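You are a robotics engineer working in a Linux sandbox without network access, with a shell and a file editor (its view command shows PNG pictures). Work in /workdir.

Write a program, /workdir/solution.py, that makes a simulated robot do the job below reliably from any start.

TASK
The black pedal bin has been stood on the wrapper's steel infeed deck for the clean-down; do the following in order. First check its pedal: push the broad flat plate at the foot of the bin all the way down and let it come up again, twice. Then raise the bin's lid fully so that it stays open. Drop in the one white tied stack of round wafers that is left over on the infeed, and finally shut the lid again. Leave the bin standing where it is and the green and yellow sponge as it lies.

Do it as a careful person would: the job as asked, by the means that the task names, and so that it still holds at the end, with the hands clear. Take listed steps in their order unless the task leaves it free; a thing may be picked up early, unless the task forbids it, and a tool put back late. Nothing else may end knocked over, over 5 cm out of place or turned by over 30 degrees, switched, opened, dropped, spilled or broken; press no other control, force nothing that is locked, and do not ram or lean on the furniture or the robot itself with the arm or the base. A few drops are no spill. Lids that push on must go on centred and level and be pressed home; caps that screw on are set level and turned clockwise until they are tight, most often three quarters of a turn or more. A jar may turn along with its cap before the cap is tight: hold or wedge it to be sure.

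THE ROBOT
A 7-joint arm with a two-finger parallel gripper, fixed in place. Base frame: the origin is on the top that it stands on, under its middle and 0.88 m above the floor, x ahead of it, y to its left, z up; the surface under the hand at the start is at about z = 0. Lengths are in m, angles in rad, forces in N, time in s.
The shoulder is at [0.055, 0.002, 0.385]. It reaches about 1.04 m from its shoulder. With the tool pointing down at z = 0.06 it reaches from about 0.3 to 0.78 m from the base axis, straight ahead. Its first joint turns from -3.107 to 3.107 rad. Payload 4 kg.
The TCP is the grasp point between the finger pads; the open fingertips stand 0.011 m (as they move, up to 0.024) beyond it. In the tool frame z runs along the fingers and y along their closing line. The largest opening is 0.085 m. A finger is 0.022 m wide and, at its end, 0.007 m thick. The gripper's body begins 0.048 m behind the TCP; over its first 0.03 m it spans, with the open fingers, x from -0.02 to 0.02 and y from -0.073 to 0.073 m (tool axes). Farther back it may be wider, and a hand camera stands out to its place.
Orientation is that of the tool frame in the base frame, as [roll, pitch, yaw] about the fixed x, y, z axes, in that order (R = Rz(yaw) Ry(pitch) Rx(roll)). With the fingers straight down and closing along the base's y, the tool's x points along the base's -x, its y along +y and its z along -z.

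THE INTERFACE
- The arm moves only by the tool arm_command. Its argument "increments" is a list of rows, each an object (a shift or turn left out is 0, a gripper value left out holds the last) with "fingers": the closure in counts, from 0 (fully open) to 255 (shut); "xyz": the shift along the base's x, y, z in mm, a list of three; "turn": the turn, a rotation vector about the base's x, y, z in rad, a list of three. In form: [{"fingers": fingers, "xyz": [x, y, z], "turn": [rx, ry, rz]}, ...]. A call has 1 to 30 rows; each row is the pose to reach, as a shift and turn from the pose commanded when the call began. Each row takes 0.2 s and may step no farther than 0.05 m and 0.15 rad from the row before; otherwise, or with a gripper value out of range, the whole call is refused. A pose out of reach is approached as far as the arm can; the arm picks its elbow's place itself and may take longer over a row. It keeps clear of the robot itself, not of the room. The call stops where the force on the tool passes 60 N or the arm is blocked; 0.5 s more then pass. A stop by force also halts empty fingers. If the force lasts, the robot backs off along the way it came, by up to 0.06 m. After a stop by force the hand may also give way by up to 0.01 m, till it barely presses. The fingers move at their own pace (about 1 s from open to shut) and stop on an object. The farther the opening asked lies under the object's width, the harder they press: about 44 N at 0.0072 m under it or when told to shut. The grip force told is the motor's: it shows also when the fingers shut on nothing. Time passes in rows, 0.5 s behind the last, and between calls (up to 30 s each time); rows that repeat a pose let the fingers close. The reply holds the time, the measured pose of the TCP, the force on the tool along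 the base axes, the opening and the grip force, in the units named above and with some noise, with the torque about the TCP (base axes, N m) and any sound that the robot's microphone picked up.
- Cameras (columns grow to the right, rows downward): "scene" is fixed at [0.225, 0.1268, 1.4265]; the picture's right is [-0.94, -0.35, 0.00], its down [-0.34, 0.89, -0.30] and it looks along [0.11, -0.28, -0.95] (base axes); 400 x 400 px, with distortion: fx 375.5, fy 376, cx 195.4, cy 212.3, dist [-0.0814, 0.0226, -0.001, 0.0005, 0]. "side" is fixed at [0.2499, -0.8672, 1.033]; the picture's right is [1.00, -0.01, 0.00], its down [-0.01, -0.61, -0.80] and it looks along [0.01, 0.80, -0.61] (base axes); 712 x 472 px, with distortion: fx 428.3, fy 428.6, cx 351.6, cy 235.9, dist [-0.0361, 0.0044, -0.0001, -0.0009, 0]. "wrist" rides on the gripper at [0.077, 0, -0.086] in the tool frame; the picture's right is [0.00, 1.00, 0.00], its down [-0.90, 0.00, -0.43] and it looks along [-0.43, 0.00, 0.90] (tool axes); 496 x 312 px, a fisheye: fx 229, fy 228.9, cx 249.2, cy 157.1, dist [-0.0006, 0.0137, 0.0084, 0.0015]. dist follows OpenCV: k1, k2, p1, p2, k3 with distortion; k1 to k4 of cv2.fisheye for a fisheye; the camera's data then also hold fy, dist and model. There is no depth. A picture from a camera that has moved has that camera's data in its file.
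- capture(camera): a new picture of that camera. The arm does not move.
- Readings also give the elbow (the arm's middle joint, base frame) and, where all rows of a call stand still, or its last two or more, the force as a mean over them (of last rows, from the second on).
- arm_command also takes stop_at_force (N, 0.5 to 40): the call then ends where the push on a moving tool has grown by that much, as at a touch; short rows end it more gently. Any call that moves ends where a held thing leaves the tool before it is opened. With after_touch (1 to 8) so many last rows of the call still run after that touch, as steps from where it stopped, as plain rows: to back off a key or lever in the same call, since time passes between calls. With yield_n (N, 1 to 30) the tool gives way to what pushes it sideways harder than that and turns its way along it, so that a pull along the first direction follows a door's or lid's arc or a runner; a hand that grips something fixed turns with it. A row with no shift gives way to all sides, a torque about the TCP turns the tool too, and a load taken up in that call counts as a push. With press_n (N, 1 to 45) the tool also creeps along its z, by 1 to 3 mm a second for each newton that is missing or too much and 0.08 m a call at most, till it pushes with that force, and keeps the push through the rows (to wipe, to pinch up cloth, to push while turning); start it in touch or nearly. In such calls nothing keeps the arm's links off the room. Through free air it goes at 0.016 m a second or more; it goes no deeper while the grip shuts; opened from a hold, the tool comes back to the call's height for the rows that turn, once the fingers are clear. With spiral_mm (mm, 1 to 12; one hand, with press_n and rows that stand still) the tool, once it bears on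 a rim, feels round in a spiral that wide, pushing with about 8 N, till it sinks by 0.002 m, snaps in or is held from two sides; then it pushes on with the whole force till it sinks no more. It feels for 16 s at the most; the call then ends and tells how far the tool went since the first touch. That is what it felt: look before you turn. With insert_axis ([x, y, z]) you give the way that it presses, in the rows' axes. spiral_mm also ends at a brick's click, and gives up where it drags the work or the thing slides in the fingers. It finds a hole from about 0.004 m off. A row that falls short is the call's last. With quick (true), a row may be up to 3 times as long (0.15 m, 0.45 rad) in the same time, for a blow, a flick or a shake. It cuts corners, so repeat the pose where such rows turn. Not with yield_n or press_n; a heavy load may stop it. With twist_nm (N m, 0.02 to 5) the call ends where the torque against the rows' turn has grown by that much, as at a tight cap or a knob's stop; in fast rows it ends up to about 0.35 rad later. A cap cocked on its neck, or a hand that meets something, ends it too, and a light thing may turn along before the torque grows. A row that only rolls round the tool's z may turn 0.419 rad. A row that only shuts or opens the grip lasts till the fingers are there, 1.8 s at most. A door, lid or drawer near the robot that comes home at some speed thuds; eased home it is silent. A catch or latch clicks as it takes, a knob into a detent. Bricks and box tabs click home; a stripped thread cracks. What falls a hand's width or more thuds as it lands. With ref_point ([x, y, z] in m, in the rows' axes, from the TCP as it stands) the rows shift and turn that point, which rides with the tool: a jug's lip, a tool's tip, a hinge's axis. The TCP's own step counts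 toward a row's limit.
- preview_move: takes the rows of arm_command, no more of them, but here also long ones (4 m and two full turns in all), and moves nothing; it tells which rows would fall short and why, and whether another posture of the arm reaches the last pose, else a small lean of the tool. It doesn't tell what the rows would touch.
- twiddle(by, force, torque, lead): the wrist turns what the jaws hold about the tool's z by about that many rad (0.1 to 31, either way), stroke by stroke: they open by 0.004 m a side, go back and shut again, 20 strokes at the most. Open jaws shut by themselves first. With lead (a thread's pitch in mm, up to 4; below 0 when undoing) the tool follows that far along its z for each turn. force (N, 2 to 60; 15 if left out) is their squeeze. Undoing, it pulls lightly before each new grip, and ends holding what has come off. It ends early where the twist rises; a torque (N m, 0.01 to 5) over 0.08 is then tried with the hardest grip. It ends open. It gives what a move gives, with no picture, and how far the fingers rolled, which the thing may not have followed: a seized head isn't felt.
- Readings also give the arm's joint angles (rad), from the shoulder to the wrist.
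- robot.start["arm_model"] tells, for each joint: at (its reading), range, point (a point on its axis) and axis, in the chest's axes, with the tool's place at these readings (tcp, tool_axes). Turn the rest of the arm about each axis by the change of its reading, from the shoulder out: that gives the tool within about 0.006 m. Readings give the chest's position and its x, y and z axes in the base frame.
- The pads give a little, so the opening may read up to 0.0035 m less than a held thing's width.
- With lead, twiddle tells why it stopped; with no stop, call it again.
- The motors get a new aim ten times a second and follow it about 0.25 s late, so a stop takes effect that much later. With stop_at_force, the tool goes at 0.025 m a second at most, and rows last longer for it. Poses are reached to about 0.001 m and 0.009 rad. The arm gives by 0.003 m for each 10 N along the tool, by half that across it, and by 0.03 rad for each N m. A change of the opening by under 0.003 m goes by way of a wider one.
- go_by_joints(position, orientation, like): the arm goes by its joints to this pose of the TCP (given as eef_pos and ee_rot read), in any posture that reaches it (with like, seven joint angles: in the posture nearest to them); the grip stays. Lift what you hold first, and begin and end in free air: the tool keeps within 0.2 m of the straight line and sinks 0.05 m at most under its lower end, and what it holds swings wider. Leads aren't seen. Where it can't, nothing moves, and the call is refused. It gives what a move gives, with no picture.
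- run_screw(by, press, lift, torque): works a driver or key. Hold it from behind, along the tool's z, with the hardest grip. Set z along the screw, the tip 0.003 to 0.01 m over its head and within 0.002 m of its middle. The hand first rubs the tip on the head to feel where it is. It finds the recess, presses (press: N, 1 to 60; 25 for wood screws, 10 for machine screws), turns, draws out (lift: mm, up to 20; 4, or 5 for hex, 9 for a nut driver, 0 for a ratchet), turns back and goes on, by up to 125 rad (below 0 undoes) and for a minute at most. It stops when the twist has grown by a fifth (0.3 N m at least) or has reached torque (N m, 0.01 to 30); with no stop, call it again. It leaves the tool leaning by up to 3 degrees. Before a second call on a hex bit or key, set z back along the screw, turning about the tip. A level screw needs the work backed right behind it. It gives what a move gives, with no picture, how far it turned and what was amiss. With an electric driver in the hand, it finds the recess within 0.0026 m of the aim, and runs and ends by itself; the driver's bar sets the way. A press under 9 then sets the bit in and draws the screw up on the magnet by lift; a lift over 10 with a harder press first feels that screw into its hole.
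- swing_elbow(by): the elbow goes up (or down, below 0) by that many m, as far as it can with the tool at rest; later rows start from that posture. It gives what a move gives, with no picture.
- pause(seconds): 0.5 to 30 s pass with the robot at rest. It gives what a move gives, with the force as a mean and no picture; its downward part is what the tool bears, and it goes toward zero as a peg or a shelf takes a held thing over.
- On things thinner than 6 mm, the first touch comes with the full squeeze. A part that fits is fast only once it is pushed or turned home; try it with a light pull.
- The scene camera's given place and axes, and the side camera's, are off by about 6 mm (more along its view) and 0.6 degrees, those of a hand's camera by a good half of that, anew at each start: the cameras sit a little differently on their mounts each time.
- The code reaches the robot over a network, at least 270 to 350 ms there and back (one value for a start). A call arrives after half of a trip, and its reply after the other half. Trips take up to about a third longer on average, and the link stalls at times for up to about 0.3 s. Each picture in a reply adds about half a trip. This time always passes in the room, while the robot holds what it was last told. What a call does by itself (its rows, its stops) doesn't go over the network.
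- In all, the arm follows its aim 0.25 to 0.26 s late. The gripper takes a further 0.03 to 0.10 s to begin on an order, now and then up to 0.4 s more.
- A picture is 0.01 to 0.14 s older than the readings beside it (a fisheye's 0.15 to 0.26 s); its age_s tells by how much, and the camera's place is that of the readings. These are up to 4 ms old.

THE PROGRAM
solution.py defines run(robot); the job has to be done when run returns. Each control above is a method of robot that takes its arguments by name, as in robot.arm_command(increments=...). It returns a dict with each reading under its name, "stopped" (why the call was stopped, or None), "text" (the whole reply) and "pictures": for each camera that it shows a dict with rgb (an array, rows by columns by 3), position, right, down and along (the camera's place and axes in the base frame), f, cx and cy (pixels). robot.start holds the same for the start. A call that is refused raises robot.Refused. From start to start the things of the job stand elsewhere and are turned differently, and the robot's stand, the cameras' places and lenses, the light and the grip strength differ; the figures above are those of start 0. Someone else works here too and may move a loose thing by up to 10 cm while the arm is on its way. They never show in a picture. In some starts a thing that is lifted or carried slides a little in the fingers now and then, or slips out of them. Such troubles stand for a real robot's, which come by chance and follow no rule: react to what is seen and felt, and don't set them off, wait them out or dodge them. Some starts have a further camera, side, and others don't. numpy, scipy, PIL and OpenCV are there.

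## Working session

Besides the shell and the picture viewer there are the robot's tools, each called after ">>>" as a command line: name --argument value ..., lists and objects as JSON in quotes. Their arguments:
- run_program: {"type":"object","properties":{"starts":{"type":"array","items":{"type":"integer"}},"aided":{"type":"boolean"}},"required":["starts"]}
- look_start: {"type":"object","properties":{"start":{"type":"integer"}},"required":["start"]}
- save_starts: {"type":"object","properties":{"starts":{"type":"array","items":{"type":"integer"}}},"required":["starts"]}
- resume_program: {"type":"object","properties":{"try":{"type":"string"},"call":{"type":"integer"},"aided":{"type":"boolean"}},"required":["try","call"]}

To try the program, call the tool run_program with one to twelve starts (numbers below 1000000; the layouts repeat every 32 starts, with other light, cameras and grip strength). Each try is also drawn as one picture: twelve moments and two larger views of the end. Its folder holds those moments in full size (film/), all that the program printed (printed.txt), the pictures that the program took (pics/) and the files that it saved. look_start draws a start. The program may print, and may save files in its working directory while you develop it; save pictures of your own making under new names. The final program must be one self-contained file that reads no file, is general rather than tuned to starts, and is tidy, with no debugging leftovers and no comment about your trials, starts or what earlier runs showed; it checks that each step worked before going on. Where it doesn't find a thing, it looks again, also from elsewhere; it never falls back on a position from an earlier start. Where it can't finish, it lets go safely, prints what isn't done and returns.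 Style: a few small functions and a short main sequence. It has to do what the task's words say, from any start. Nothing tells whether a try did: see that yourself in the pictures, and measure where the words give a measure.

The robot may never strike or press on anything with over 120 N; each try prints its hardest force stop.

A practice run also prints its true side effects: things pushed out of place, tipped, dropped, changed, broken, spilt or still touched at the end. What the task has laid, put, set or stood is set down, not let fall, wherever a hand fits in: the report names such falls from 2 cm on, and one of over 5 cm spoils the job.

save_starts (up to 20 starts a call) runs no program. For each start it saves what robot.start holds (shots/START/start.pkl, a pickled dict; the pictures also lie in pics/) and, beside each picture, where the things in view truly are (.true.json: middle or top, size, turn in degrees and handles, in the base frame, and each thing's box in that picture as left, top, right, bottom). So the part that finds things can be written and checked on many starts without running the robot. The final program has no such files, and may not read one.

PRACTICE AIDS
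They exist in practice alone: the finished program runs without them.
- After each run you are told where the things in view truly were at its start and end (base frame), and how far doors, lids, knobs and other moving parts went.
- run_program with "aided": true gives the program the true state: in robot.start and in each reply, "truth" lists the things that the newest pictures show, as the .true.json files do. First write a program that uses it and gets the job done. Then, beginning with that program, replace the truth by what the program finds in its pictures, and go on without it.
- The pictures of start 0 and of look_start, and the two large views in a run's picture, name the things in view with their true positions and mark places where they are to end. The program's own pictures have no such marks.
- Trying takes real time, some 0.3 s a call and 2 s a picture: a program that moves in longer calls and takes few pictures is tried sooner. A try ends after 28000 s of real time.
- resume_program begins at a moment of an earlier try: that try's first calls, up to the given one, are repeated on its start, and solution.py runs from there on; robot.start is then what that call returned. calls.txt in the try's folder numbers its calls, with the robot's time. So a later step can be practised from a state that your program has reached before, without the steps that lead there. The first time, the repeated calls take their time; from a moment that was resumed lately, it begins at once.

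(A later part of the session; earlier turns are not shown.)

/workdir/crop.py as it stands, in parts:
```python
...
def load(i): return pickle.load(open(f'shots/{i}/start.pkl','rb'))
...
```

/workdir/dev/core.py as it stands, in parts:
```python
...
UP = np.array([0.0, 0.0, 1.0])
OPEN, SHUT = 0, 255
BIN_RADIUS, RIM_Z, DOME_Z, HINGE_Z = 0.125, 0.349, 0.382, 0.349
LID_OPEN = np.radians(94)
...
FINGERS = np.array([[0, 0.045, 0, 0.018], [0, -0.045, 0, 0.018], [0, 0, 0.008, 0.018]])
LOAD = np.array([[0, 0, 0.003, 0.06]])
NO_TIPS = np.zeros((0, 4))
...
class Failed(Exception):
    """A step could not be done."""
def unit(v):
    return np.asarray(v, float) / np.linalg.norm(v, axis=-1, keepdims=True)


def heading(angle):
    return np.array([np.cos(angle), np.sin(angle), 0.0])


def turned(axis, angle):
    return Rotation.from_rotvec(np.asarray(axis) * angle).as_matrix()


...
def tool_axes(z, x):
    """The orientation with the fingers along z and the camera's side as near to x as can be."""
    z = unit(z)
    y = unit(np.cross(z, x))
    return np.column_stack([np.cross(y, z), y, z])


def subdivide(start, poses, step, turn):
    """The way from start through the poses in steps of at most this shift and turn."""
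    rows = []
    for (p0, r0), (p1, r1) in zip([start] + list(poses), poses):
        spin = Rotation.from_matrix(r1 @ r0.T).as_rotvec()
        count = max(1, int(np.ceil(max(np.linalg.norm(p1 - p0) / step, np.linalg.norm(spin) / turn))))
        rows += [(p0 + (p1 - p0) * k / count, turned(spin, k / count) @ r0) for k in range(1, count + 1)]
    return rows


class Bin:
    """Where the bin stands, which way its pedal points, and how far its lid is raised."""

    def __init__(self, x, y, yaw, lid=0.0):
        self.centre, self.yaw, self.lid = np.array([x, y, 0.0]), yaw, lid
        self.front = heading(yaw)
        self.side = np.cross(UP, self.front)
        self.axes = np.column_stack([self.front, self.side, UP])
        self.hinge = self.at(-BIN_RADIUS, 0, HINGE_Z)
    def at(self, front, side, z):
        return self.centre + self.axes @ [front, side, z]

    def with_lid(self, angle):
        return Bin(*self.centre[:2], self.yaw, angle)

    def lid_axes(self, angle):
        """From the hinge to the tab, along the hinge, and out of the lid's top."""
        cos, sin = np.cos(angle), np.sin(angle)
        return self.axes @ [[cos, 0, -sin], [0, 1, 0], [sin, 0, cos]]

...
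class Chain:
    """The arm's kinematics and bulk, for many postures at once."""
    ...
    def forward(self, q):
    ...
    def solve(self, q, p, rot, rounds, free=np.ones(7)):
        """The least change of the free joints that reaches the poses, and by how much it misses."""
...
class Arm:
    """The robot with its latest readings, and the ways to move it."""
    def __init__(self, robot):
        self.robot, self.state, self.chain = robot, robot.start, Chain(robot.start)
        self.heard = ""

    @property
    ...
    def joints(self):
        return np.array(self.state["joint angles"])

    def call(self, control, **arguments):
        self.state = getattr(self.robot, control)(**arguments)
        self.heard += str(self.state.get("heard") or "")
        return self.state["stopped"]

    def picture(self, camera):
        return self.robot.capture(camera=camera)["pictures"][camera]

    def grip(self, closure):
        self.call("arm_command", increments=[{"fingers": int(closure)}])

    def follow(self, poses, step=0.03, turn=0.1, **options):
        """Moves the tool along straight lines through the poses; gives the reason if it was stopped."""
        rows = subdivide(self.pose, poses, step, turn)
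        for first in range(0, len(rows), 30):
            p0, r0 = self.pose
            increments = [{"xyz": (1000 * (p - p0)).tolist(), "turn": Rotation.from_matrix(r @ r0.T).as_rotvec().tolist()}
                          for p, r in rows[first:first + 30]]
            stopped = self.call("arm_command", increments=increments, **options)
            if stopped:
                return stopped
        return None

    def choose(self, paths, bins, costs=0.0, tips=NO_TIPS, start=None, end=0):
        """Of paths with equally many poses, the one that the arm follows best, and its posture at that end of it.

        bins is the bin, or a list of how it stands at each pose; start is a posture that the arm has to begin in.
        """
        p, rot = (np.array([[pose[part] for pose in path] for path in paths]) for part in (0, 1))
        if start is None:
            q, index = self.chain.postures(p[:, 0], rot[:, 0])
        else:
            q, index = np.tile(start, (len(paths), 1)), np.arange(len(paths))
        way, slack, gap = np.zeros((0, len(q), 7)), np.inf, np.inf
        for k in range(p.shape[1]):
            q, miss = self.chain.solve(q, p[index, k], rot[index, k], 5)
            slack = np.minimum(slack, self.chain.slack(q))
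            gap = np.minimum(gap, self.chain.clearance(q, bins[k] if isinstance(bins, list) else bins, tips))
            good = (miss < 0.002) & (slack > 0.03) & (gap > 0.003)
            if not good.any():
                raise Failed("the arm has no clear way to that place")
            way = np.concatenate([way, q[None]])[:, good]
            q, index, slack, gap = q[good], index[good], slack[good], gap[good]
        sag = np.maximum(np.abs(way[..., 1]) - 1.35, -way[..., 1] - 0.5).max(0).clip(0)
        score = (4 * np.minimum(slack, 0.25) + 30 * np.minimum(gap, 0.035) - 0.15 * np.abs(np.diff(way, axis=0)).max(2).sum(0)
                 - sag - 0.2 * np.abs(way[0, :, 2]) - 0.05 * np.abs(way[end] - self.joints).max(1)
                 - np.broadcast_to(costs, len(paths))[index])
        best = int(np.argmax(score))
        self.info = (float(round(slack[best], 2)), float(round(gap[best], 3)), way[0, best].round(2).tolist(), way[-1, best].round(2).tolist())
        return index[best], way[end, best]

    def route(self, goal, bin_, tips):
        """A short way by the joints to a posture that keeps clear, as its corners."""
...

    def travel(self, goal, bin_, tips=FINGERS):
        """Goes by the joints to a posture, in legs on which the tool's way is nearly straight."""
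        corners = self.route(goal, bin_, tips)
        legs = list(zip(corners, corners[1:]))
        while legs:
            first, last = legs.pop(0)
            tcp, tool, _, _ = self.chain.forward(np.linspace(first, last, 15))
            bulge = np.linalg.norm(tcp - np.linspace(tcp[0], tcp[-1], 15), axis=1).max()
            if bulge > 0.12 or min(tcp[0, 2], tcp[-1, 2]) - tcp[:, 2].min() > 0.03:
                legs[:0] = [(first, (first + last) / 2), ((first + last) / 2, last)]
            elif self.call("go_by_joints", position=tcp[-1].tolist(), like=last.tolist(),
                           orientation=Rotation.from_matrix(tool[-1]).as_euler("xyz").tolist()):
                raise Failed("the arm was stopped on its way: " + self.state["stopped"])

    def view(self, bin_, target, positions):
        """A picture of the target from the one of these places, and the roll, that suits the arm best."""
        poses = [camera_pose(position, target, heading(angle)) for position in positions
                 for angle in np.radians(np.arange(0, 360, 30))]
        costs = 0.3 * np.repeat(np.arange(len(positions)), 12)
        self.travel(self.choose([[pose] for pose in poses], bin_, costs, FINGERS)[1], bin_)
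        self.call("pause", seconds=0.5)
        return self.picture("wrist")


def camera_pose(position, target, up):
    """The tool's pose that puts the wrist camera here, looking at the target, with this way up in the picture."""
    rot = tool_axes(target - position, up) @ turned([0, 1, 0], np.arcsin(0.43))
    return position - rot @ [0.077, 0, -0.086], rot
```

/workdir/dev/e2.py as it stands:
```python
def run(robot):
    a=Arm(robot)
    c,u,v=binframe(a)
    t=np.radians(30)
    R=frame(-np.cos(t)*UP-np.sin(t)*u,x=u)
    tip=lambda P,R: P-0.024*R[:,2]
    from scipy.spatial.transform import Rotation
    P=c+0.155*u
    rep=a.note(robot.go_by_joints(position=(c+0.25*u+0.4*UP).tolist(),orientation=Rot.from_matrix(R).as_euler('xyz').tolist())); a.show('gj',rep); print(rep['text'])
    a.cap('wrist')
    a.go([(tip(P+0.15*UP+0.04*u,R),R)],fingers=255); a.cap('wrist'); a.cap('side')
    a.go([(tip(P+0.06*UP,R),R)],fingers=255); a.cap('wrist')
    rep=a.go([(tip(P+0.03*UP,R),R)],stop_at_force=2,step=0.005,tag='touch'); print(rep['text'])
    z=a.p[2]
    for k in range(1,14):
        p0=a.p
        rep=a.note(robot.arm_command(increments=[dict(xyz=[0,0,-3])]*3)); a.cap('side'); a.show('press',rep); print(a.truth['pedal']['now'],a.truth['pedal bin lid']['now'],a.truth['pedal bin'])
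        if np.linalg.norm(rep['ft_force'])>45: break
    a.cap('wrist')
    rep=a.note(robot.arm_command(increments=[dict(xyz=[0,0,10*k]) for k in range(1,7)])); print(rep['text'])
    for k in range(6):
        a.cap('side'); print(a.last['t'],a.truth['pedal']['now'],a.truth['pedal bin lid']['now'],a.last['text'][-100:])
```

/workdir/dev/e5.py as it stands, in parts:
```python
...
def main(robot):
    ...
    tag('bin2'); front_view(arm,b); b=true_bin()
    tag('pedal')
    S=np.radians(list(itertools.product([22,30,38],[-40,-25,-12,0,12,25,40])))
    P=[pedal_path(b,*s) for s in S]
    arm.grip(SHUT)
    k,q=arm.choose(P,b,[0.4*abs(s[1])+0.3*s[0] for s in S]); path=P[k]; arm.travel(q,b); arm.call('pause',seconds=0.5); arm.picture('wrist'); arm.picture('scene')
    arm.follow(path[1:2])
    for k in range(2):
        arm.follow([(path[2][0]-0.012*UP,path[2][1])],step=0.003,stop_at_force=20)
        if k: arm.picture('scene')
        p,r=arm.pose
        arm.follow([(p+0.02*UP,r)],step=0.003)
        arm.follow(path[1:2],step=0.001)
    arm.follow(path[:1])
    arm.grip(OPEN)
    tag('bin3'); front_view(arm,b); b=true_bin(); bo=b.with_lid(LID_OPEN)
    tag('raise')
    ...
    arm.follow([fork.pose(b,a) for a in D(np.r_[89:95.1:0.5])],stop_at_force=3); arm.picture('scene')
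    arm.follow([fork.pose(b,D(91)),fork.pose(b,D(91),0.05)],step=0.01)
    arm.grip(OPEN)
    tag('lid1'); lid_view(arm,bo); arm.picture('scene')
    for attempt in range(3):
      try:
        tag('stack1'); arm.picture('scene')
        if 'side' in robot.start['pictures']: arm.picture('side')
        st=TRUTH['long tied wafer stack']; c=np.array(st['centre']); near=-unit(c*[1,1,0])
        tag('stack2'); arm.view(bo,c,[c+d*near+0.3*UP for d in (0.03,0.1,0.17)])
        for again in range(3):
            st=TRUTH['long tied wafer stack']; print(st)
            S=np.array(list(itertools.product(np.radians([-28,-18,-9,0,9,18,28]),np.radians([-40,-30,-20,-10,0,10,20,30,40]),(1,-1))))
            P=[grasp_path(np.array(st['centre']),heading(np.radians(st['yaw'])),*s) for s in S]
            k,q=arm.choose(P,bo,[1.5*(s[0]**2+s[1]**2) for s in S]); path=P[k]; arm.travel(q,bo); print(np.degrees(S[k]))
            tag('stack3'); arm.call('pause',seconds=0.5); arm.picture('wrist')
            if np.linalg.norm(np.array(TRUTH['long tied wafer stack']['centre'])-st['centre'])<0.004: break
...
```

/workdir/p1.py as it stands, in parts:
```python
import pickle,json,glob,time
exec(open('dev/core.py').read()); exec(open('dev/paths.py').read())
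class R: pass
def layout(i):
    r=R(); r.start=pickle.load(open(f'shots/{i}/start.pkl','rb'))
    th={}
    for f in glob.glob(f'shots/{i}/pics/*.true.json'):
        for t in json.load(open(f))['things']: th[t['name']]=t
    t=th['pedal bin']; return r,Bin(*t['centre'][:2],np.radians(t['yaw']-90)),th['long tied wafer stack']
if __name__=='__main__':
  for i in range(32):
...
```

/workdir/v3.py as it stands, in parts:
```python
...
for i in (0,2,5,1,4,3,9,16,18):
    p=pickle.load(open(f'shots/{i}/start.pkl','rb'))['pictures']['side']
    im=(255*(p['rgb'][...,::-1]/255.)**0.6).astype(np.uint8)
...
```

```bash
cd /workdir && python - <<'E'
s=open('dev/core.py').read()
old=s[s.index("def subdivide("):s.index("class Bin:")]
new='''def between(first, last, count):
    """So many poses on the straight way from the first pose to the last, which is one of them."""
    shares = np.arange(1, count + 1)[:, None] / count
    spin = Rotation.from_matrix(last[1] @ first[1].T).as_rotvec()
    return list(zip(first[0] + shares * (last[0] - first[0]), turned(spin, shares) @ first[1]))


def subdivide(start, poses, step):
    """The way from start through the poses in rows that shift by this step and turn by 0.1 rad at most."""
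    rows = []
    for first, last in zip([start] + list(poses), poses):
        turn = Rotation.from_matrix(last[1] @ first[1].T).magnitude()
        rows += between(first, last, 1 + int(max(np.linalg.norm(last[0] - first[0]) / step, turn / 0.1)))
    return rows


'''
s=s.replace(old,new)
old=s[s.index("    def follow("):s.index("    def choose(")]
new='''    def follow(self, poses, step=0.03, **options):
        """Moves the tool along straight lines through the poses, and tells whether it got to the last."""
        rows = subdivide(self.pose, poses, step)
        for first in range(0, len(rows), 30):
            p0, r0 = self.pose
            increments = [{"xyz": (1000 * (p - p0)).tolist(), "turn": Rotation.from_matrix(r @ r0.T).as_rotvec().tolist()}
                          for p, r in rows[first:first + 30]]
            stopped = self.call("arm_command", increments=increments, **options)
            if stopped or np.linalg.norm(self.pose[0] - rows[first:first + 30][-1][0]) > 0.012:
                return False
        return True

'''
s=s.replace(old,new)
s=s.replace('''    def choose(self, paths, bins, costs=0.0, tips=NO_TIPS, start=None, end=0):
        """Of paths with equally many poses, the one that the arm follows best, and its posture at that end of it.
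''','''    def choose(self, paths, bins, costs=0.0, tips=NO_TIPS, start=None):
        """Of paths with equally many poses, the index of the one that the arm follows best, and its first posture.
''')
s=s.replace("- 0.05 * np.abs(way[end] - self.joints).max(1)","- 0.1 * np.abs(way[0, :, 4]) - 0.05 * np.abs(way[0] - self.joints).max(1)").replace("return index[best], way[end, best]","return index[best], way[0, best]")
old=s[s.index("    def travel("):s.index("    def view(")]
new='''    def travel(self, goal, bin_, tips=FINGERS):
        """Goes by the joints to a posture, in legs on which the tool's way is nearly straight."""
        corners = self.route(goal, bin_, tips)
        legs = list(zip(corners, corners[1:]))
        while legs:
            first, last = legs.pop(0)
            if not self.take_leg(first, last):
                if np.abs(last - first).max() < 0.1:
                    raise Failed("the arm refused a move")
                legs[:0] = [(first, (first + last) / 2), ((first + last) / 2, last)]

    def take_leg(self, first, last):
        """Goes from one posture to the next if that can be done in one go."""
        tcp, tool, _, _ = self.chain.forward(np.linspace(first, last, 15))
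        bulge = np.linalg.norm(tcp - np.linspace(tcp[0], tcp[-1], 15), axis=1).max()
        if bulge > 0.12 or min(tcp[0, 2], tcp[-1, 2]) - tcp[:, 2].min() > 0.03:
            return False
        try:
            stopped = self.call("go_by_joints", position=tcp[-1].tolist(), like=last.tolist(),
                                orientation=Rotation.from_matrix(tool[-1]).as_euler("xyz").tolist())
        except self.robot.Refused:
            return False
        if stopped:
            raise Failed("the arm was stopped on its way: " + stopped)
        return True

'''
s=s.replace(old,new)
s=s.replace('''    def grip(self, closure):
        self.call("arm_command", increments=[{"fingers": int(closure)}])
''','''    def grip(self, gap):
        """Sets the fingers to this opening, and gives the opening that they reach."""
        self.call("arm_command", increments=[{"fingers": int(round(255 * (1 - gap / WIDE)))}])
        return self.state["finger_gap"]
''').replace("OPEN, SHUT = 0, 255\n","WIDE = 0.085\n")
s=s.replace('''        self.heard = ""\n''','').replace('''        self.heard += str(self.state.get("heard") or "")\n''','')
open('dev/core.py','w').write(s)
E
cat > dev/paths.py <<'E'


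STACK_RADIUS, STACK_HALF = 0.037, 0.044


def tip_length(gap):
    """How far the fingertips stand beyond the TCP at this opening."""
    return 0.024 - 0.013 * (gap / WIDE) ** 2


def pedal_path(bin_, tilt, lean):
    """Shut fingers before the pedal, just over it, just pressing it, and at the end of its travel."""
    z = unit(-UP - np.tan(tilt) * bin_.front - np.tan(lean) * bin_.side)
    return [(bin_.at(front, 0, height) - tip_length(0) * z, tool_axes(z, bin_.front))
            for front, height in ((0.185, 0.14), (0.159, 0.062), (0.159, 0.04), (0.159, 0.018))]


class Fork:
    """A way of holding half-open fingers astride the lid's tab all through its swing.

    slants are the hand's turn from the front toward the hinge's axis and leans its lean toward the lid's top, each
    at the shut and at the open lid; sign tells which way round the hand is.
    """

    def __init__(self, slants, leans, sign):
        self.slants, self.leans, self.sign = np.radians(slants) * sign, np.radians(leans), sign
        self.gap = 0.034 + 0.038 * np.abs(self.leans).max()
        self.cost = 0.7 * np.abs(self.leans).sum() + 0.1 * np.ptp(self.slants)

    def pose(self, bin_, angle, back=0.0):
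        """The pose at which the lower finger bears the lid at this angle, drawn back by so many metres."""
        slant, lean = (np.interp(angle, [0, LID_OPEN], ends) for ends in (self.slants, self.leans))
        out, side, normal = bin_.lid_axes(angle).T
        aside = np.sin(slant)
        flat = np.cos(slant) * out + aside * side
        z = -np.cos(lean) * flat - np.sin(lean) * normal
        across = np.cos(lean) * normal - np.sin(lean) * flat
        dip = (0.013 + 0.008 * abs(aside)) * np.tan(max(lean, 0))
        lower_tip = (bin_.hinge + (0.257 + 0.011 * abs(aside)) * out + 0.015 * aside ** 3 * side
                     + (0.0015 - dip) * normal + self.gap * np.sin(min(lean, 0)) * flat)
        return (lower_tip + self.gap / 2 * across - (tip_length(self.gap) + back) * z,
                tool_axes(z, self.sign * np.cross(flat, normal)))

    def way_in(self, bin_, angle):
        """Before the tab of a lid at this angle, and astride it without touching."""
        loose = angle - np.interp(angle, [0, LID_OPEN], np.radians([2, 3.5]))
        return [self.pose(bin_, loose, 0.05), self.pose(bin_, loose)]


def plan_fork(arm, bin_, goal):
    """The fork that the arm can best keep up while it swings the lid to this angle, and its first posture."""
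    forks = [Fork((low, high), (above, -below), sign) for sign, low, high, above, below in itertools.product(
        (1, -1), (-35, -15, 10, 35, 55, 75, 90), (40, 60, 80), (0, 18, 35), (0, 18, 32)) if above < 30 or low > 50]
    angles = np.r_[bin_.lid, np.linspace(bin_.lid, goal, 9), goal]
    paths = [[fork.pose(bin_, angle, back) for angle, back in zip(angles, [0.05] + 9 * [0] + [0.05])] for fork in forks]
    index, posture = arm.choose(paths, [bin_.with_lid(a) for a in angles], [fork.cost for fork in forks])
    return forks[index], posture


def grasp_path(stack, roll, pitch, sign):
    """Open fingers before the stack, round it, and lifted. The hand is rolled round its axis and pitched along it."""
    centre, axis = stack
    z = np.cos(pitch) * turned(axis, roll) @ unit(axis[2] * axis - UP) + np.sin(pitch) * axis
    rot = tool_axes(z, sign * axis)
    grip = centre - max(0.0, STACK_RADIUS / np.cos(pitch) + 0.012 * np.tan(abs(pitch)) - 0.043) * z
    return [(grip - 0.09 * z, rot), (grip, rot), (grip - 0.04 * z * [1, 1, 0] + 0.1 * UP, rot)]


def plan_grasp(arm, bin_, stack):
    """The most upright hold on the stack that the arm reaches, and its first posture."""
    holds = np.array(list(itertools.product(np.radians(np.arange(-32, 33, 8)), np.radians(np.arange(-50, 51, 10)), (1, -1))))
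    index, posture = arm.choose([grasp_path(stack, *hold) for hold in holds], bin_, holds[:, :2] ** 2 @ [4, 1.2])
    return holds[index], posture


def carry_path(bin_, start, bearing, spin, tilt):
    """Low over the deck to a place beside the bin, up there, and in at the bin's mouth."""
    rot = tool_axes(np.tan(tilt) * unit(bin_.centre) - UP, heading(spin))
    beside, mouth = bin_.centre + 0.26 * heading(bearing), bin_.at(0.008, 0, 0) - 0.012 * rot[:, 0] * [1, 1, 0]
    corners = [start, (beside + 0.14 * UP, between(start, (beside, rot), 2)[0][1]), (beside + 0.43 * UP, rot),
               (mouth + 0.43 * UP, rot), (mouth + 0.31 * UP, rot)]
    return [pose for first, last, count in zip(corners, corners[1:], (7, 4, 5, 2)) for pose in between(first, last, count)]


def plan_carry(arm, bin_):
    """The shortest low way into the bin that the arm can follow from where it is."""
    start = arm.pose
    paths = [carry_path(bin_, start, *way) for way in itertools.product(
        bin_.yaw + np.radians(np.arange(-120, 121, 20)), np.radians(np.arange(0, 360, 30)), np.radians([0, 12, 24]))]
    costs = [4 * np.linalg.norm(path[6][0] - start[0]) + 4 * (1 + path[-1][1][2, 2]) for path in paths]
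    return paths[arm.choose(paths, bin_, costs, LOAD, arm.joints)[0]]
E
cat > dev/steps.py <<'E'


def press_pedal(arm, path):
    """Pushes the pedal down till it goes no farther and eases it up again; tells whether it went all the way."""
    _, over, touching, (bottom, rot) = path
    arm.follow([over], stop_at_force=10)
    stopped = not arm.follow([(bottom - 0.012 * UP, rot)], step=0.003, stop_at_force=20)
    pressed = stopped and abs(arm.pose[0][2] - bottom[2]) < 0.007
    arm.follow([(touching[0] - 0.003 * UP, rot)], step=0.002)
    arm.follow([(touching[0] + 0.009 * UP, rot)], step=0.0004)
    arm.follow([over])
    return pressed


def check_pedal(arm, bin_):
    presses = 0
    styles = np.radians(list(itertools.product([22, 30, 38], [-40, -25, -12, 0, 12, 25, 40])))
    for _ in range(3):
        paths = [pedal_path(bin_, *style) for style in styles]
        index, posture = arm.choose(paths, bin_, np.abs(styles) @ [0.3, 0.4])
        arm.grip(0)
        arm.travel(posture, bin_)
        while presses < 2 and press_pedal(arm, paths[index]):
            presses += 1
        arm.follow(paths[index][:1])
        arm.grip(WIDE)
        bin_ = look_at_bin(arm, bin_)
        if presses == 2:
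            return bin_
    raise Failed("the pedal did not go all the way down")


def swing_lid(arm, bin_, goal):
    """Takes the lid by its tab to this angle, creeping over the last bit."""
    fork, posture = plan_fork(arm, bin_, goal)
    arm.grip(fork.gap)
    arm.travel(posture, bin_)
    way_in, onward = fork.way_in(bin_, bin_.lid), np.sign(goal - bin_.lid) * np.radians(1)
    if arm.follow(way_in[:1]) and arm.follow(way_in[1:], step=0.01, stop_at_force=5):
        shares = (1 - np.cos(np.linspace(0, np.pi, 29))) / 2
        if arm.follow([fork.pose(bin_, bin_.lid + share * (goal - 2 * onward - bin_.lid)) for share in shares]):
            for _ in range(2):
                arm.follow([fork.pose(bin_, goal + 1.3 * onward)], step=0.0006, stop_at_force=3)
            arm.follow(fork.way_in(bin_, goal)[::-1], step=0.01)
    else:
        arm.follow(way_in[:1], step=0.01)
    arm.grip(WIDE)


def set_lid(arm, bin_, goal):
    for _ in range(3):
        swing_lid(arm, bin_, goal)
        bin_ = look_at_bin(arm, bin_.with_lid(goal))
        if abs(bin_.lid - goal) < np.radians(2.5):
            return bin_.with_lid(goal)
    raise Failed(f"the lid stands at {np.degrees(bin_.lid):.0f} degrees")


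def roll_clear(arm, stack):
    """With a finger standing on a rail beside the stack, rolls the stack away from it between the open fingers."""
    arm.call("arm_command", increments=4 * [{}], press_n=5)
    (p, rot), lever = arm.pose, np.cross(arm.state["ft_force"], arm.state["torque"])
    away = -np.sign(lever @ rot[:, 1]) * unit(rot[:, 1] * [1, 1, 0])
    astride = np.r_[stack[0][:2], p[2] + 0.005]
    arm.follow([(p + 0.005 * UP, rot)])
    arm.follow([(astride, rot), (astride + 0.033 * away, rot)], step=0.003, stop_at_force=8)


def pick_stack(arm, bin_, stack):
    """Takes hold of the stack after a last look at it, and lifts it; tells whether it is held."""
    for _ in range(3):
        hold, posture = plan_grasp(arm, bin_, stack)
        arm.travel(posture, bin_)
        planned, stack = stack, follow_stack(arm, stack)
        if stack is None:
            return False
        if np.linalg.norm(stack[0] - planned[0]) < 0.015 and stack[1] @ planned[1] > 0.97:
            break
    else:
        return False
    before, around, lifted = grasp_path(stack, *hold)
    if arm.follow([before]) and arm.follow([around], step=0.01, stop_at_force=6):
        if abs(arm.grip(0) - 2 * STACK_RADIUS) < 0.005:
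            return arm.follow([lifted], step=0.012)
        arm.grip(WIDE)
    elif arm.pose[0][2] < around[0][2] + 0.042:
        roll_clear(arm, stack)
    arm.follow([(arm.pose[0] + before[0] - around[0], around[1])], step=0.015)
    return False


def carry_stack(arm, bin_):
    """Carries the held stack slowly into the bin's mouth and lets it go there, unless it is lost on the way."""
    path = plan_carry(arm, bin_)
    if arm.follow(path, step=0.018):
        arm.grip(WIDE)
        arm.follow(path[-3:-2])


def bin_stack(arm, bin_):
    for _ in range(6):
        if pick_stack(arm, bin_, find_stack(arm, bin_)):
            carry_stack(arm, bin_)
        arm.grip(WIDE)
        if np.linalg.norm((arm.pose[0] - bin_.centre)[:2]) < 0.3 and stack_in_bin(arm, bin_):
            return look_at_bin(arm, bin_)
    raise Failed("the stack could not be brought into the bin")


def run(robot):
    arm = Arm(robot)
    steps = [("check the pedal twice", check_pedal),
             ("raise the lid", lambda arm, bin_: set_lid(arm, bin_, LID_OPEN)),
             ("drop in the stack", bin_stack),
             ("shut the lid", lambda arm, bin_: set_lid(arm, bin_, 0.0))]
    try:
        bin_ = find_bin(arm)
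        while steps:
            bin_ = steps[0][1](arm, bin_)
            steps.pop(0)
    except (Failed, robot.Refused) as trouble:
        print(f"Not done: {', '.join(name for name, _ in steps)} ({trouble})")
E
cat > dev/dbg.py <<'E'


import copy, pickle, contextlib, sys
TRUTH = {}; REC=[]; TAG=['']; LOG=[]
def log(*a): LOG.append(' '.join(map(str,a)))
def _note(rep):
    for t in rep.get('truth') or []: TRUTH[t['name']] = t
_call, _pic, _choose = Arm.call, Arm.picture, Arm.choose
def call(self, control, **a):
    try: s = _call(self, control, **a)
    except self.robot.Refused as e: log('REFUSED',control,e); raise
    r = self.state
    log(control[:6], 't', r['t'], 'p', r['eef_pos'], 'F', r['ft_force'], r.get('torque') if 'press_n' in a else '', 'gap', r['finger_gap'], r['grasp_force'], 'q', np.round(r['joint angles'], 2).tolist(), ('dq %.2f' % np.abs(np.array(a['like']) - r['joint angles']).max()) if 'like' in a else '', (s or '')[:45], r.get('heard') or '', r.get('fell short') or '')
    return s
def pic(self, camera):
    rep = self.robot.capture(camera=camera); _note(rep)
    log('  pic', len(REC), camera, {n[-5:]: (t.get('now') if 'now' in t else t['centre']) for n, t in TRUTH.items() if 'pedal' in n or 'stack' in n})
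    REC.append(dict(tag=TAG[0],cam=camera,pic=rep['pictures'][camera],truth=copy.deepcopy(TRUTH),seen=[t['name'] for t in rep.get('truth') or []],gap=self.state['finger_gap'],pose=self.pose))
    return rep['pictures'][camera]
def choose(self, *a, **k):
    r = _choose(self, *a, **k); log('  choose', self.info)
    return r
Arm.call, Arm.picture, Arm.choose = call, pic, choose
def _wrap(name):
    f=globals()[name]
    def g(*a,**k):
        TAG[0]=name; log('==',name)
        try: r=f(*a,**k)
        except Failed as e: log('FAILED',name,e); raise
        log('=>',name,(r.centre[:2].round(4),np.degrees([r.yaw,r.lid]).round(1)) if isinstance(r,Bin) else (np.round(r[0],4),np.round(r[1],2)) if name in('find_stack','follow_stack') and r is not None else (np.degrees(r[0].slants),np.degrees(r[0].leans)) if name=='plan_fork' else np.degrees(r[0]).round() if name=='plan_grasp' else r if isinstance(r,(bool,np.bool_)) else '')
        return r
    globals()[name]=g
for _n in 'find_bin look_at_bin find_stack follow_stack stack_in_bin press_pedal swing_lid plan_fork plan_grasp roll_clear pick_stack carry_stack'.split(): _wrap(_n)
_run=run
def run(robot):
    _note(robot.start)
    try: _run(robot)
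    finally:
        if not hasattr(robot,'mock'):
            pickle.dump(REC,open('rec.pkl','wb')); open('log.txt','w').write('\n'.join(LOG))
            print('picks',sum(l=='== pick_stack' for l in LOG),'rolls',sum(l=='== roll_clear' for l in LOG),'swings',sum(l=='== swing_lid' for l in LOG),'presses',sum(l=='== press_pedal' for l in LOG),'lost',sum('held thing left' in l for l in LOG),'thuds',sum('thud' in l for l in LOG),'refused',sum('REFUSED' in l for l in LOG))
E
cat > dev/stub.py <<'E'


def true_bin():
    u = np.array(TRUTH['pedal']['centre']) - TRUTH['pedal']['pivot']
    return Bin(*TRUTH['pedal bin']['centre'][:2], np.arctan2(u[1], u[0]), np.radians(TRUTH['pedal bin lid']['now']))
def true_stack():
    st=TRUTH['long tied wafer stack']; return np.array(st['centre']),heading(np.radians(st['yaw']))
def find_bin(arm):
    b=true_bin(); near=-unit(b.centre)
    arm.view(b,b.at(0,0,0.35),[b.centre+d*near+0.66*UP for d in (0.03,0.09,0.15)])
    return look_at_bin(arm,true_bin())
def look_at_bin(arm,b):
    if b.lid<0.5: arm.view(b,b.at(0.08,0,0.35),[b.at(0.19,0,0.6),b.at(0.18,0,0.55)])
    else:
        s=-np.sign(b.side@b.centre)
        arm.view(b,b.at(-0.09,0,0.44),[b.at(0.12,s*0.16,0.62),b.at(0.15,s*0.16,0.58),b.at(0.15,s*0.1,0.62),b.at(0.15,0,0.58)])
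    arm.picture('scene')
    if 'side' in arm.robot.start['pictures']: arm.picture('side')
    return true_bin()
def find_stack(arm,b):
    arm.picture('scene')
    c=true_stack()[0]; near=-unit(c*[1,1,0])
    arm.view(b,c,[c+d*near+0.3*UP for d in (0.03,0.1,0.17)])
    return true_stack()
def follow_stack(arm,stack):
    arm.call('pause',seconds=0.5); arm.picture('wrist'); c,a=true_stack()
    return c,a*np.sign(a@stack[1])
def stack_in_bin(arm,b):
    arm.view(b,b.at(0,0,0.06),[b.at(0.03,0,0.56),b.at(0.06,0,0.52)])
    return hasattr(arm.robot,'mock') or bool(np.linalg.norm((true_stack()[0]-b.centre)[:2])<0.11)
E
cat > mock.py <<'E'
import pickle,json,glob,time,sys,io,contextlib
for f in 'core paths stub steps dbg'.split(): exec(open(f'dev/{f}.py').read())
class Refused(Exception): pass
class Mock:
    Refused=Refused; mock=True
    def __init__(s,i,rng=None):
        s.start=pickle.load(open(f'shots/{i}/start.pkl','rb')); s.chain=Chain(s.start); s.q=np.array(s.start['joint angles'])
        th={}
        for f in glob.glob(f'shots/{i}/pics/*.true.json'):
            for t in json.load(open(f))['things']: th[t['name']]=t
        if rng is not None:
            a=rng.uniform(0,6.28); d=rng.uniform(0,0.1); t=th['long tied wafer stack']
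            t['centre']=(np.array(t['centre'])+d*heading(a)).tolist(); t['yaw']=rng.uniform(-180,180)
        s.lid=th['pedal bin lid']; s.lid['now']=0
        s.th=list(th.values()); s.start['truth']=s.th; s.t=0; s.legs=0; s.stopped=None
    def rep(s):
        p,r,_,_=s.chain.forward(s.q[None]); st,s.stopped=s.stopped,None
        return dict(t=s.t,eef_pos=p[0].tolist(),ee_rot=Rotation.from_matrix(r[0]).as_euler('xyz').tolist(),stopped=st,ft_force=[0,0,0],finger_gap=0.075,grasp_force=0,truth=s.th,pictures=dict(wrist=0,scene=0,side=0),**{'joint angles':s.q.tolist()})
    def arm_command(s,increments,**k):
        p,r,_,_=s.chain.forward(s.q[None])
        if k.get('stop_at_force')==20: increments=increments[:-4]; s.stopped='force'
        if k.get('stop_at_force')==5: s.lid['now']=94-s.lid['now']
        for row in increments:
            if 'xyz' in row: s.q=s.chain.solve(s.q[None],p+np.array(row['xyz'])/1000,Rotation.from_rotvec(row['turn']).as_matrix()@r,3)[0][0]
        return s.rep()
    def go_by_joints(s,position,orientation,like): s.t+=np.abs(s.q-like).max(); s.legs+=1; s.q=np.array(like); return s.rep()
    def pause(s,seconds): return s.rep()
    def capture(s,camera): return s.rep()
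if __name__=='__main__':
  for i in range(int(sys.argv[1]),32,int(sys.argv[2])):
    r=Mock(i,np.random.default_rng(i+int(sys.argv[3])) if len(sys.argv)>3 else None); t0=time.time(); out=io.StringIO(); REC.clear(); LOG.clear()
    with contextlib.redirect_stdout(out): run(r)
    print(i,round(time.time()-t0),round(r.t,1),r.legs,[l[7:] for l in LOG if 'FAILED' in l][:1],[(LOG[j-1].split('[')[0][10:],l[13:]) for j,l in enumerate(LOG) if l.startswith('=> plan_grasp')],[LOG[j+1].split('[')[0][10:] for j,l in enumerate(LOG) if l.startswith(('== plan_fork','== carry'))],flush=True)
E
cat > m.sh <<'E'
export OMP_NUM_THREADS=1 OPENBLAS_NUM_THREADS=1; (python mock.py 0 2 $1 > /tmp/a.txt & python mock.py 1 2 $1 > /tmp/b.txt; wait); cat /tmp/a.txt /tmp/b.txt | sort -n
E
sh m.sh
```

```text
0 6 28.7 36 [] [('0.68, 0.054, ', ' [ 0.  0. 57.]')] ['0.26, 0.035, ', '0.09, 0.003, ', '0.34, 0.035, ']
1 6 13.0 26 [] [('0.66, 0.054, ', ' [ 0.  0. 57.]')] ['0.42, 0.038, ', '0.35, 0.015, ', '0.3, 0.038, ']
2 5 24.5 31 [] [('0.31, 0.035, ', ' [-16.  20.  57.]')] ['0.28, 0.037, ', '0.34, 0.016, ', '0.26, 0.027, ']
3 7 20.1 34 [] [('0.42, 0.045, ', ' [-8. 10. 57.]')] ['0.11, 0.026, ', '0.43, 0.014, ', '0.12, 0.023, ']
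4 5 23.2 29 [] [('0.77, 0.054, ', ' [ 0.  0. 57.]')] ['0.25, 0.027, ', '0.5, 0.017, ', '0.2, 0.037, ']
5 6 24.6 33 [] [('0.58, 0.038, ', ' [-16.   0. -57.]')] ['0.2, 0.026, ', '0.38, 0.017, ', '0.27, 0.025, ']
6 5 21.4 31 [] [('0.67, 0.054, ', ' [ 0.  0. 57.]')] ['0.27, 0.033, ', '0.42, 0.016, ', '0.51, 0.027, ']
7 5 12.8 29 [] [('0.61, 0.054, ', ' [  0.   0. -57.]')] ['0.37, 0.038, ', '0.42, 0.015, ', '0.34, 0.038, ']
8 5 15.6 26 [] [('0.39, 0.046, ', ' [ 8.  0. 57.]')] ['0.34, 0.037, ', '0.54, 0.003, ', '0.53, 0.037, ']
9 7 25.9 34 [] [('0.5, 0.043, ', ' [  8. -20. -57.]')] ['0.29, 0.037, ', '0.38, 0.017, ', '0.26, 0.027, ']
10 5 17.0 28 [] [('0.54, 0.046, ', ' [-8.  0. 57.]')] ['0.25, 0.038, ', '0.27, 0.016, ', '0.27, 0.038, ']
11 6 26.6 37 [] [('0.48, 0.054, ', ' [  0.   0. -57.]')] ['0.25, 0.027, ', '0.56, 0.015, ', '0.38, 0.027, ']
12 5 15.3 26 [] [('0.34, 0.054, ', ' [  0.   0. -57.]')] ['0.44, 0.037, ', '0.35, 0.016, ', '0.61, 0.037, ']
13 7 18.2 30 [] [('0.44, 0.054, ', ' [ 0.  0. 57.]')] ['0.28, 0.031, ', '0.03, 0.003, ', '0.23, 0.035, ']
14 5 18.6 28 [] [('0.44, 0.035, ', ' [-16. -20.  57.]')] ['0.42, 0.038, ', '0.26, 0.014, ', '0.37, 0.038, ']
15 7 19.1 28 [] [('0.83, 0.054, ', ' [ 0.  0. 57.]')] ['0.36, 0.038, ', '0.14, 0.016, ', '0.43, 0.038, ']
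16 5 21.7 30 [] [('0.34, 0.047, ', ' [  0.  30. -57.]')] ['0.27, 0.025, ', '0.28, 0.017, ', '0.27, 0.025, ']
17 7 15.2 29 [] [('0.79, 0.054, ', ' [  0.   0. -57.]')] ['0.3, 0.038, ', '0.28, 0.015, ', '0.4, 0.038, ']
18 7 33.0 39 [] [('0.42, 0.043, ', ' [-8. 30. 57.]')] ['0.26, 0.016, ', '0.46, 0.017, ', '0.25, 0.016, ']
19 5 14.6 28 [] [('0.28, 0.046, ', ' [  8.   0. -57.]')] ['0.39, 0.038, ', '0.25, 0.015, ', '0.25, 0.038, ']
20 4 13.3 21 ['carry_stack the arm has no clear way to that place'] [('0.77, 0.052, ', ' [  0.   0. -57.]')] ['0.35, 0.038, ', 'ry_stack the arm has no clear way to that place']
21 7 23.4 33 [] [('0.33, 0.043, ', ' [ -8. -20. -57.]')] ['0.17, 0.014, ', '0.44, 0.017, ', '0.22, 0.025, ']
22 7 13.9 28 [] [('0.62, 0.054, ', ' [ 0.  0. 57.]')] ['0.35, 0.037, ', '0.37, 0.016, ', '0.41, 0.037, ']
23 6 19.1 28 [] [('0.21, 0.037, ', ' [-16. -10.  57.]')] ['0.29, 0.037, ', '0.38, 0.015, ', '0.31, 0.033, ']
24 6 17.2 30 [] [('0.34, 0.054, ', ' [ 0.  0. 57.]')] ['0.36, 0.038, ', '0.04, 0.012, ', '0.39, 0.037, ']
25 6 17.0 26 [] [('0.92, 0.054, ', ' [ 0.  0. 57.]')] ['0.26, 0.035, ', '0.06, 0.003, ', '0.24, 0.035, ']
26 6 13.9 28 [] [('0.83, 0.054, ', ' [ 0.  0. 57.]')] ['0.34, 0.038, ', '0.14, 0.016, ', '0.39, 0.037, ']
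27 6 14.5 30 [] [('0.36, 0.054, ', ' [ 0.  0. 57.]')] ['0.2, 0.038, ', '0.39, 0.014, ', '0.28, 0.035, ']
28 6 21.4 31 [] [('0.47, 0.054, ', ' [  0.   0. -57.]')] ['0.22, 0.037, ', '0.42, 0.017, ', '0.25, 0.037, ']
29 6 19.6 30 [] [('0.53, 0.045, ', ' [ -8. -10.  57.]')] ['0.28, 0.033, ', '0.23, 0.016, ', '0.1, 0.035, ']
30 5 22.5 34 [] [('0.39, 0.045, ', ' [  8.  10. -57.]')] ['0.37, 0.025, ', '0.26, 0.017, ', '0.31, 0.023, ']
31 3 11.9 18 ['carry_stack the arm has no clear way to that place'] [('0.61, 0.054, ', ' [  0.   0. -57.]')] ['0.4, 0.038, ', 'ry_stack the arm has no clear way to that place']
```

```bash
cd /workdir && python - <<'E'
s=open('dev/paths.py').read()
s=s[:s.index("def carry_path(")]+'''def carry_path(bin_, start, sweep, low, spin, tilt):
    """Over the deck to a place beside the bin, up there, and in at its mouth.

    On the way the hand sweeps round the bin by an angle, and that share of it while it is still low.
    """
    rot = tool_axes(np.tan(tilt) * unit(bin_.centre) - UP, heading(spin))
    x, y, z = start[0] - bin_.centre
    corners = np.array([(np.hypot(x, y), 0, z, 0), (0.29, low, 0.14, 0.5), (0.29, low, 0.45, 0.9), (0.29, 1, 0.45, 1),
                        (0, 1, 0.45, 1), (0, 1, 0.31, 1)])
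    radius, swept, height, done = (np.interp(range(24), (0, 7, 11, 16, 21, 23), column) for column in corners.T)
    bearing = np.arctan2(y, x) + sweep * swept
    places = np.column_stack([radius * np.cos(bearing), radius * np.sin(bearing), height]) + bin_.centre
    places += done[:, None] * (0.008 * bin_.front - 0.012 * rot[:, 0] * [1, 1, 0])
    return list(zip(places, turned(Rotation.from_matrix(rot @ start[1].T).as_rotvec(), done[:, None]) @ start[1]))


def plan_carry(arm, bin_, start):
    """The lowest and shortest way into the bin that the arm can follow from a pose near its present one."""
    ways = np.array(list(itertools.product(
        np.radians(np.arange(-125, 126, 25)), (0, 1), np.radians(np.arange(0, 360, 40)), np.radians([0, 12, 24]))))
    paths = [carry_path(bin_, start, *way) for way in ways]
    costs = np.abs(ways[:, 0]) * (0.9 - 0.4 * ways[:, 1]) + ways[:, 3]
    index = arm.choose(paths, bin_, costs, LOAD, arm.joints)[0]
    log('way', np.degrees(ways[index]).round(), arm.info[:2])
    return paths[index]
'''
open('dev/paths.py','w').write(s)
s=open('dev/steps.py').read()
a=s.index("def pick_stack("); b=s.index("def run(robot)")
s=s[:a]+'''def reach_stack(arm, bin_, stack):
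    """Brings the open hand before the stack; gives the stack as it lies then, the hold on it and the way to the bin."""
    for _ in range(3):
        hold, posture = plan_grasp(arm, bin_, stack)
        arm.travel(posture, bin_)
        way = plan_carry(arm, bin_, grasp_path(stack, *hold)[-1])
        planned, stack = stack, follow_stack(arm, stack) or find_stack(arm, bin_)
        before = grasp_path(stack, *hold)[0]
        if np.linalg.norm(before[0] - arm.pose[0]) < 0.015 and stack[1] @ planned[1] > 0.97:
            return stack, hold, way
    raise Failed("the stack does not stay where it was seen")


def pick_stack(arm, stack, hold):
    """Takes hold of the stack and lifts it; tells whether it is held."""
    before, around, lifted = grasp_path(stack, *hold)
    if arm.follow([before]) and arm.follow([around], step=0.01, stop_at_force=6):
        if abs(arm.grip(0) - 2 * STACK_RADIUS) < 0.005:
            return arm.follow([lifted], step=0.012)
        arm.grip(WIDE)
    elif arm.pose[0][2] < around[0][2] + 0.042:
        roll_clear(arm, stack)
    arm.follow([(arm.pose[0] + before[0] - around[0], around[1])], step=0.015)
    return False


def bin_stack(arm, bin_):
    for _ in range(6):
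        stack, hold, way = reach_stack(arm, bin_, find_stack(arm, bin_))
        carried = pick_stack(arm, stack, hold) and arm.follow(way, step=0.02)
        arm.grip(WIDE)
        if carried:
            arm.follow(way[-3:-2])
        if np.linalg.norm((arm.pose[0] - bin_.centre)[:2]) < 0.25 and stack_in_bin(arm, bin_):
            return look_at_bin(arm, bin_)
    raise Failed("the stack could not be brought into the bin")


'''+s[b:]
open('dev/steps.py','w').write(s)
s=open('dev/dbg.py').read().replace('carry_stack','plan_carry'); open('dev/dbg.py','w').write(s)
s=open('mock.py').read().replace("[LOG[j+1].split('[')[0][10:] for j,l in enumerate(LOG) if l.startswith(('== plan_fork','== carry'))]","[l for l in LOG if l.startswith('way')]"); open('mock.py','w').write(s)
E
sh m.sh; sh m.sh 100
```

```text
0 7 24.2 35 [] [('0.68, 0.054, ', ' [ 0.  0. 57.]')] ['way [ 50.   0. 280.   0.] (0.54, 0.004)']
1 6 13.6 26 [] [('0.66, 0.054, ', ' [ 0.  0. 57.]')] ['way [50. 57.  0.  0.] (0.26, 0.033)']
2 5 23.9 29 [] [('0.31, 0.035, ', ' [-16.  20.  57.]')] ['way [-25.  57.  40.   0.] (0.48, 0.027)']
3 6 19.8 34 [] [('0.42, 0.045, ', ' [-8. 10. 57.]')] ['way [-25.  57.  80.   0.] (0.43, 0.029)']
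4 7 23.5 29 [] [('0.77, 0.054, ', ' [ 0.  0. 57.]')] ['way [ 25.  57. 120.   0.] (0.36, 0.034)']
5 7 24.5 33 [] [('0.58, 0.038, ', ' [-16.   0. -57.]')] ['way [-25.  57. 320.   0.] (0.32, 0.034)']
6 7 21.3 31 [] [('0.67, 0.054, ', ' [ 0.  0. 57.]')] ['way [25. 57. 80.  0.] (0.47, 0.034)']
7 7 11.9 27 [] [('0.61, 0.054, ', ' [  0.   0. -57.]')] ['way [50. 57. 40. 12.] (0.32, 0.033)']
8 6 15.2 26 [] [('0.39, 0.046, ', ' [ 8.  0. 57.]')] ['way [25. 57.  0. 12.] (0.43, 0.021)']
9 7 24.9 32 [] [('0.5, 0.043, ', ' [  8. -20. -57.]')] ['way [-25.  57.   0.   0.] (0.53, 0.033)']
10 5 16.6 28 [] [('0.54, 0.046, ', ' [-8.  0. 57.]')] ['way [ 50.  57. 120.   0.] (0.25, 0.017)']
11 6 26.4 35 [] [('0.48, 0.054, ', ' [  0.   0. -57.]')] ['way [ 25.  57. 320.   0.] (0.48, 0.033)']
12 5 14.3 26 [] [('0.34, 0.054, ', ' [  0.   0. -57.]')] ['way [75. 57. 40. 12.] (0.16, 0.033)']
13 6 17.9 27 [] [('0.44, 0.054, ', ' [ 0.  0. 57.]')] ['way [ 50.  57. 120.   0.] (0.13, 0.015)']
14 6 18.3 26 [] [('0.44, 0.035, ', ' [-16. -20.  57.]')] ['way [-50.  57. 320.   0.] (0.28, 0.029)']
15 6 17.5 28 [] [('0.83, 0.054, ', ' [ 0.  0. 57.]')] ['way [50.  0.  0.  0.] (0.48, 0.017)']
16 6 23.3 32 [] [('0.34, 0.047, ', ' [  0.  30. -57.]')] ['way [-25.  57.   0.   0.] (0.23, 0.033)']
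17 6 14.2 27 [] [('0.79, 0.054, ', ' [  0.   0. -57.]')] ['way [50. 57. 40.  0.] (0.24, 0.033)']
18 8 32.5 39 [] [('0.42, 0.043, ', ' [-8. 30. 57.]')] ['way [-25.  57.   0.   0.] (0.43, 0.034)']
19 6 14.5 28 [] [('0.28, 0.046, ', ' [  8.   0. -57.]')] ['way [ 50.  57. 280.   0.] (0.18, 0.033)']
20 6 19.6 31 [] [('0.77, 0.052, ', ' [  0.   0. -57.]')] ['way [ 75.   0. 200.   0.] (0.26, 0.003)']
21 7 23.4 33 [] [('0.33, 0.043, ', ' [ -8. -20. -57.]')] ['way [-50.  57. 320.   0.] (0.46, 0.034)']
22 5 12.9 26 [] [('0.62, 0.054, ', ' [ 0.  0. 57.]')] ['way [ 75.   0. 320.  12.] (0.59, 0.028)']
23 5 17.9 26 [] [('0.21, 0.037, ', ' [-16. -10.  57.]')] ['way [-50.  57. 320.   0.] (0.34, 0.033)']
24 6 16.0 30 [] [('0.34, 0.054, ', ' [ 0.  0. 57.]')] ['way [75. 57. 40.  0.] (0.06, 0.033)']
25 6 16.3 26 [] [('0.92, 0.054, ', ' [ 0.  0. 57.]')] ['way [50.  0.  0. 12.] (0.54, 0.02)']
26 7 13.4 26 [] [('0.83, 0.054, ', ' [ 0.  0. 57.]')] ['way [75.  0.  0. 12.] (0.53, 0.028)']
27 6 14.4 30 [] [('0.36, 0.054, ', ' [ 0.  0. 57.]')] ['way [ 50.  57. 280.   0.] (0.23, 0.033)']
28 8 21.6 31 [] [('0.47, 0.054, ', ' [  0.   0. -57.]')] ['way [ 25.  57. 160.   0.] (0.35, 0.033)']
29 7 19.4 28 [] [('0.53, 0.045, ', ' [ -8. -10.  57.]')] ['way [-50.  57. 280.   0.] (0.16, 0.034)']
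30 6 24.7 34 [] [('0.39, 0.045, ', ' [  8.  10. -57.]')] ['way [ 0.  0.  0. 12.] (0.45, 0.028)']
31 7 17.9 28 [] [('0.61, 0.054, ', ' [  0.   0. -57.]')] ['way [ 75.   0. 320.   0.] (0.48, 0.017)']
0 6 28.1 33 [] [('0.57, 0.054, ', ' [ 0.  0. 57.]')] ['way [ 50.  57. 320.   0.] (0.05, 0.027)']
1 6 15.3 28 [] [('0.63, 0.054, ', ' [ 0.  0. 57.]')] ['way [ 50.  57. 120.   0.] (0.3, 0.034)']
2 6 24.4 31 [] [('0.38, 0.05, ', ' [  0. -30. -57.]')] ['way [-50.  57. 280.   0.] (0.28, 0.034)']
3 7 20.4 34 [] [('0.54, 0.045, ', ' [  8. -10. -57.]')] ['way [-25.  57.  80.   0.] (0.43, 0.026)']
4 6 23.6 29 [] [('0.63, 0.054, ', ' [  0.   0. -57.]')] ['way [ 25.  57. 120.   0.] (0.4, 0.034)']
5 7 23.1 33 [] [('0.51, 0.054, ', ' [  0.   0. -57.]')] ['way [-25.  57.  40.   0.] (0.36, 0.033)']
6 6 22.5 31 [] [('0.66, 0.054, ', ' [  0.   0. -57.]')] ['way [25. 57. 80.  0.] (0.48, 0.034)']
7 7 12.0 27 [] [('0.89, 0.054, ', ' [ 0.  0. 57.]')] ['way [50. 57. 40. 12.] (0.29, 0.033)']
8 5 16.3 26 [] [('0.52, 0.053, ', ' [  0. -10. -57.]')] ['way [50. 57. 40. 12.] (0.44, 0.029)']
9 7 25.4 33 [] [('0.41, 0.051, ', ' [  0. -20. -57.]')] ['way [-25.  57. 240.   0.] (0.49, 0.034)']
10 6 16.4 28 [] [('0.48, 0.053, ', ' [ 0. 10. 57.]')] ['way [ 75.  57. 160.   0.] (0.16, 0.033)']
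11 10 25.8 34 [] [('0.33, 0.054, ', ' [ 0.  0. 57.]')] ['way [25. 57.  0.  0.] (0.33, 0.033)']
12 5 15.0 26 [] [('0.43, 0.043, ', ' [-8. 20. 57.]')] ['way [ 75.  57. 160.  12.] (0.21, 0.028)']
13 6 18.1 27 [] [('0.34, 0.054, ', ' [  0.   0. -57.]')] ['way [ 50.  57. 120.   0.] (0.15, 0.011)']
14 5 17.5 26 [] [('0.25, 0.035, ', ' [-16.  20.  57.]')] ['way [-50.  57. 320.   0.] (0.19, 0.03)']
15 5 18.9 31 [] [('1.13, 0.054, ', ' [ 0.  0. 57.]')] ['way [ 25.  57. 120.   0.] (0.33, 0.011)']
16 5 24.0 32 [] [('0.27, 0.035, ', ' [ -8. -40. -57.]')] ['way [-25.  57.  40.  12.] (0.54, 0.03)']
17 5 14.1 26 [] [('0.81, 0.054, ', ' [ 0.  0. 57.]')] ['way [50. 57. 40.  0.] (0.24, 0.033)']
18 3 21.5 25 ['plan_grasp the arm has no clear way to that place'] [] []
19 6 18.9 28 [] [('0.91, 0.054, ', ' [ 0.  0. 57.]')] ['way [ 50.  57. 160.   0.] (0.21, 0.033)']
20 6 19.3 31 [] [('0.76, 0.049, ', ' [ 0.  0. 57.]')] ['way [ 75.   0. 200.   0.] (0.25, 0.006)']
21 7 22.8 36 [] [('0.39, 0.037, ', ' [-16. -10. -57.]')] ['way [-50.  57. 240.   0.] (0.25, 0.034)']
22 6 13.6 26 [] [('0.59, 0.054, ', ' [ 0.  0. 57.]')] ['way [ 75.   0. 320.  12.] (0.58, 0.029)']
23 5 18.8 28 [] [('0.25, 0.051, ', ' [  0.  20. -57.]')] ['way [-50.  57. 320.   0.] (0.33, 0.033)']
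24 7 15.6 30 [] [('0.7, 0.054, ', ' [  0.   0. -57.]')] ['way [75.  0.  0. 12.] (0.54, 0.023)']
25 5 18.6 26 [] [('1.02, 0.054, ', ' [  0.   0. -57.]')] ['way [ 50.  57. 120.   0.] (0.04, 0.03)']
26 5 13.7 26 [] [('0.55, 0.054, ', ' [  0.   0. -57.]')] ['way [75.  0.  0. 12.] (0.53, 0.028)']
27 6 15.9 28 [] [('0.43, 0.054, ', ' [ 0.  0. 57.]')] ['way [ 50.  57. 320.   0.] (0.26, 0.033)']
28 5 21.0 29 [] [('0.78, 0.054, ', ' [ 0.  0. 57.]')] ['way [ 25.  57. 320.   0.] (0.39, 0.033)']
29 5 22.2 26 [] [('0.61, 0.053, ', ' [  0. -10. -57.]')] ['way [-50.  57. 200.   0.] (0.14, 0.034)']
30 6 24.3 34 [] [('0.44, 0.045, ', ' [  8. -10. -57.]')] ['way [ 0.  0.  0. 12.] (0.5, 0.028)']
31 5 17.5 29 [] [('0.87, 0.054, ', ' [ 0.  0. 57.]')] ['way [ 75.   0. 320.   0.] (0.49, 0.018)']
```

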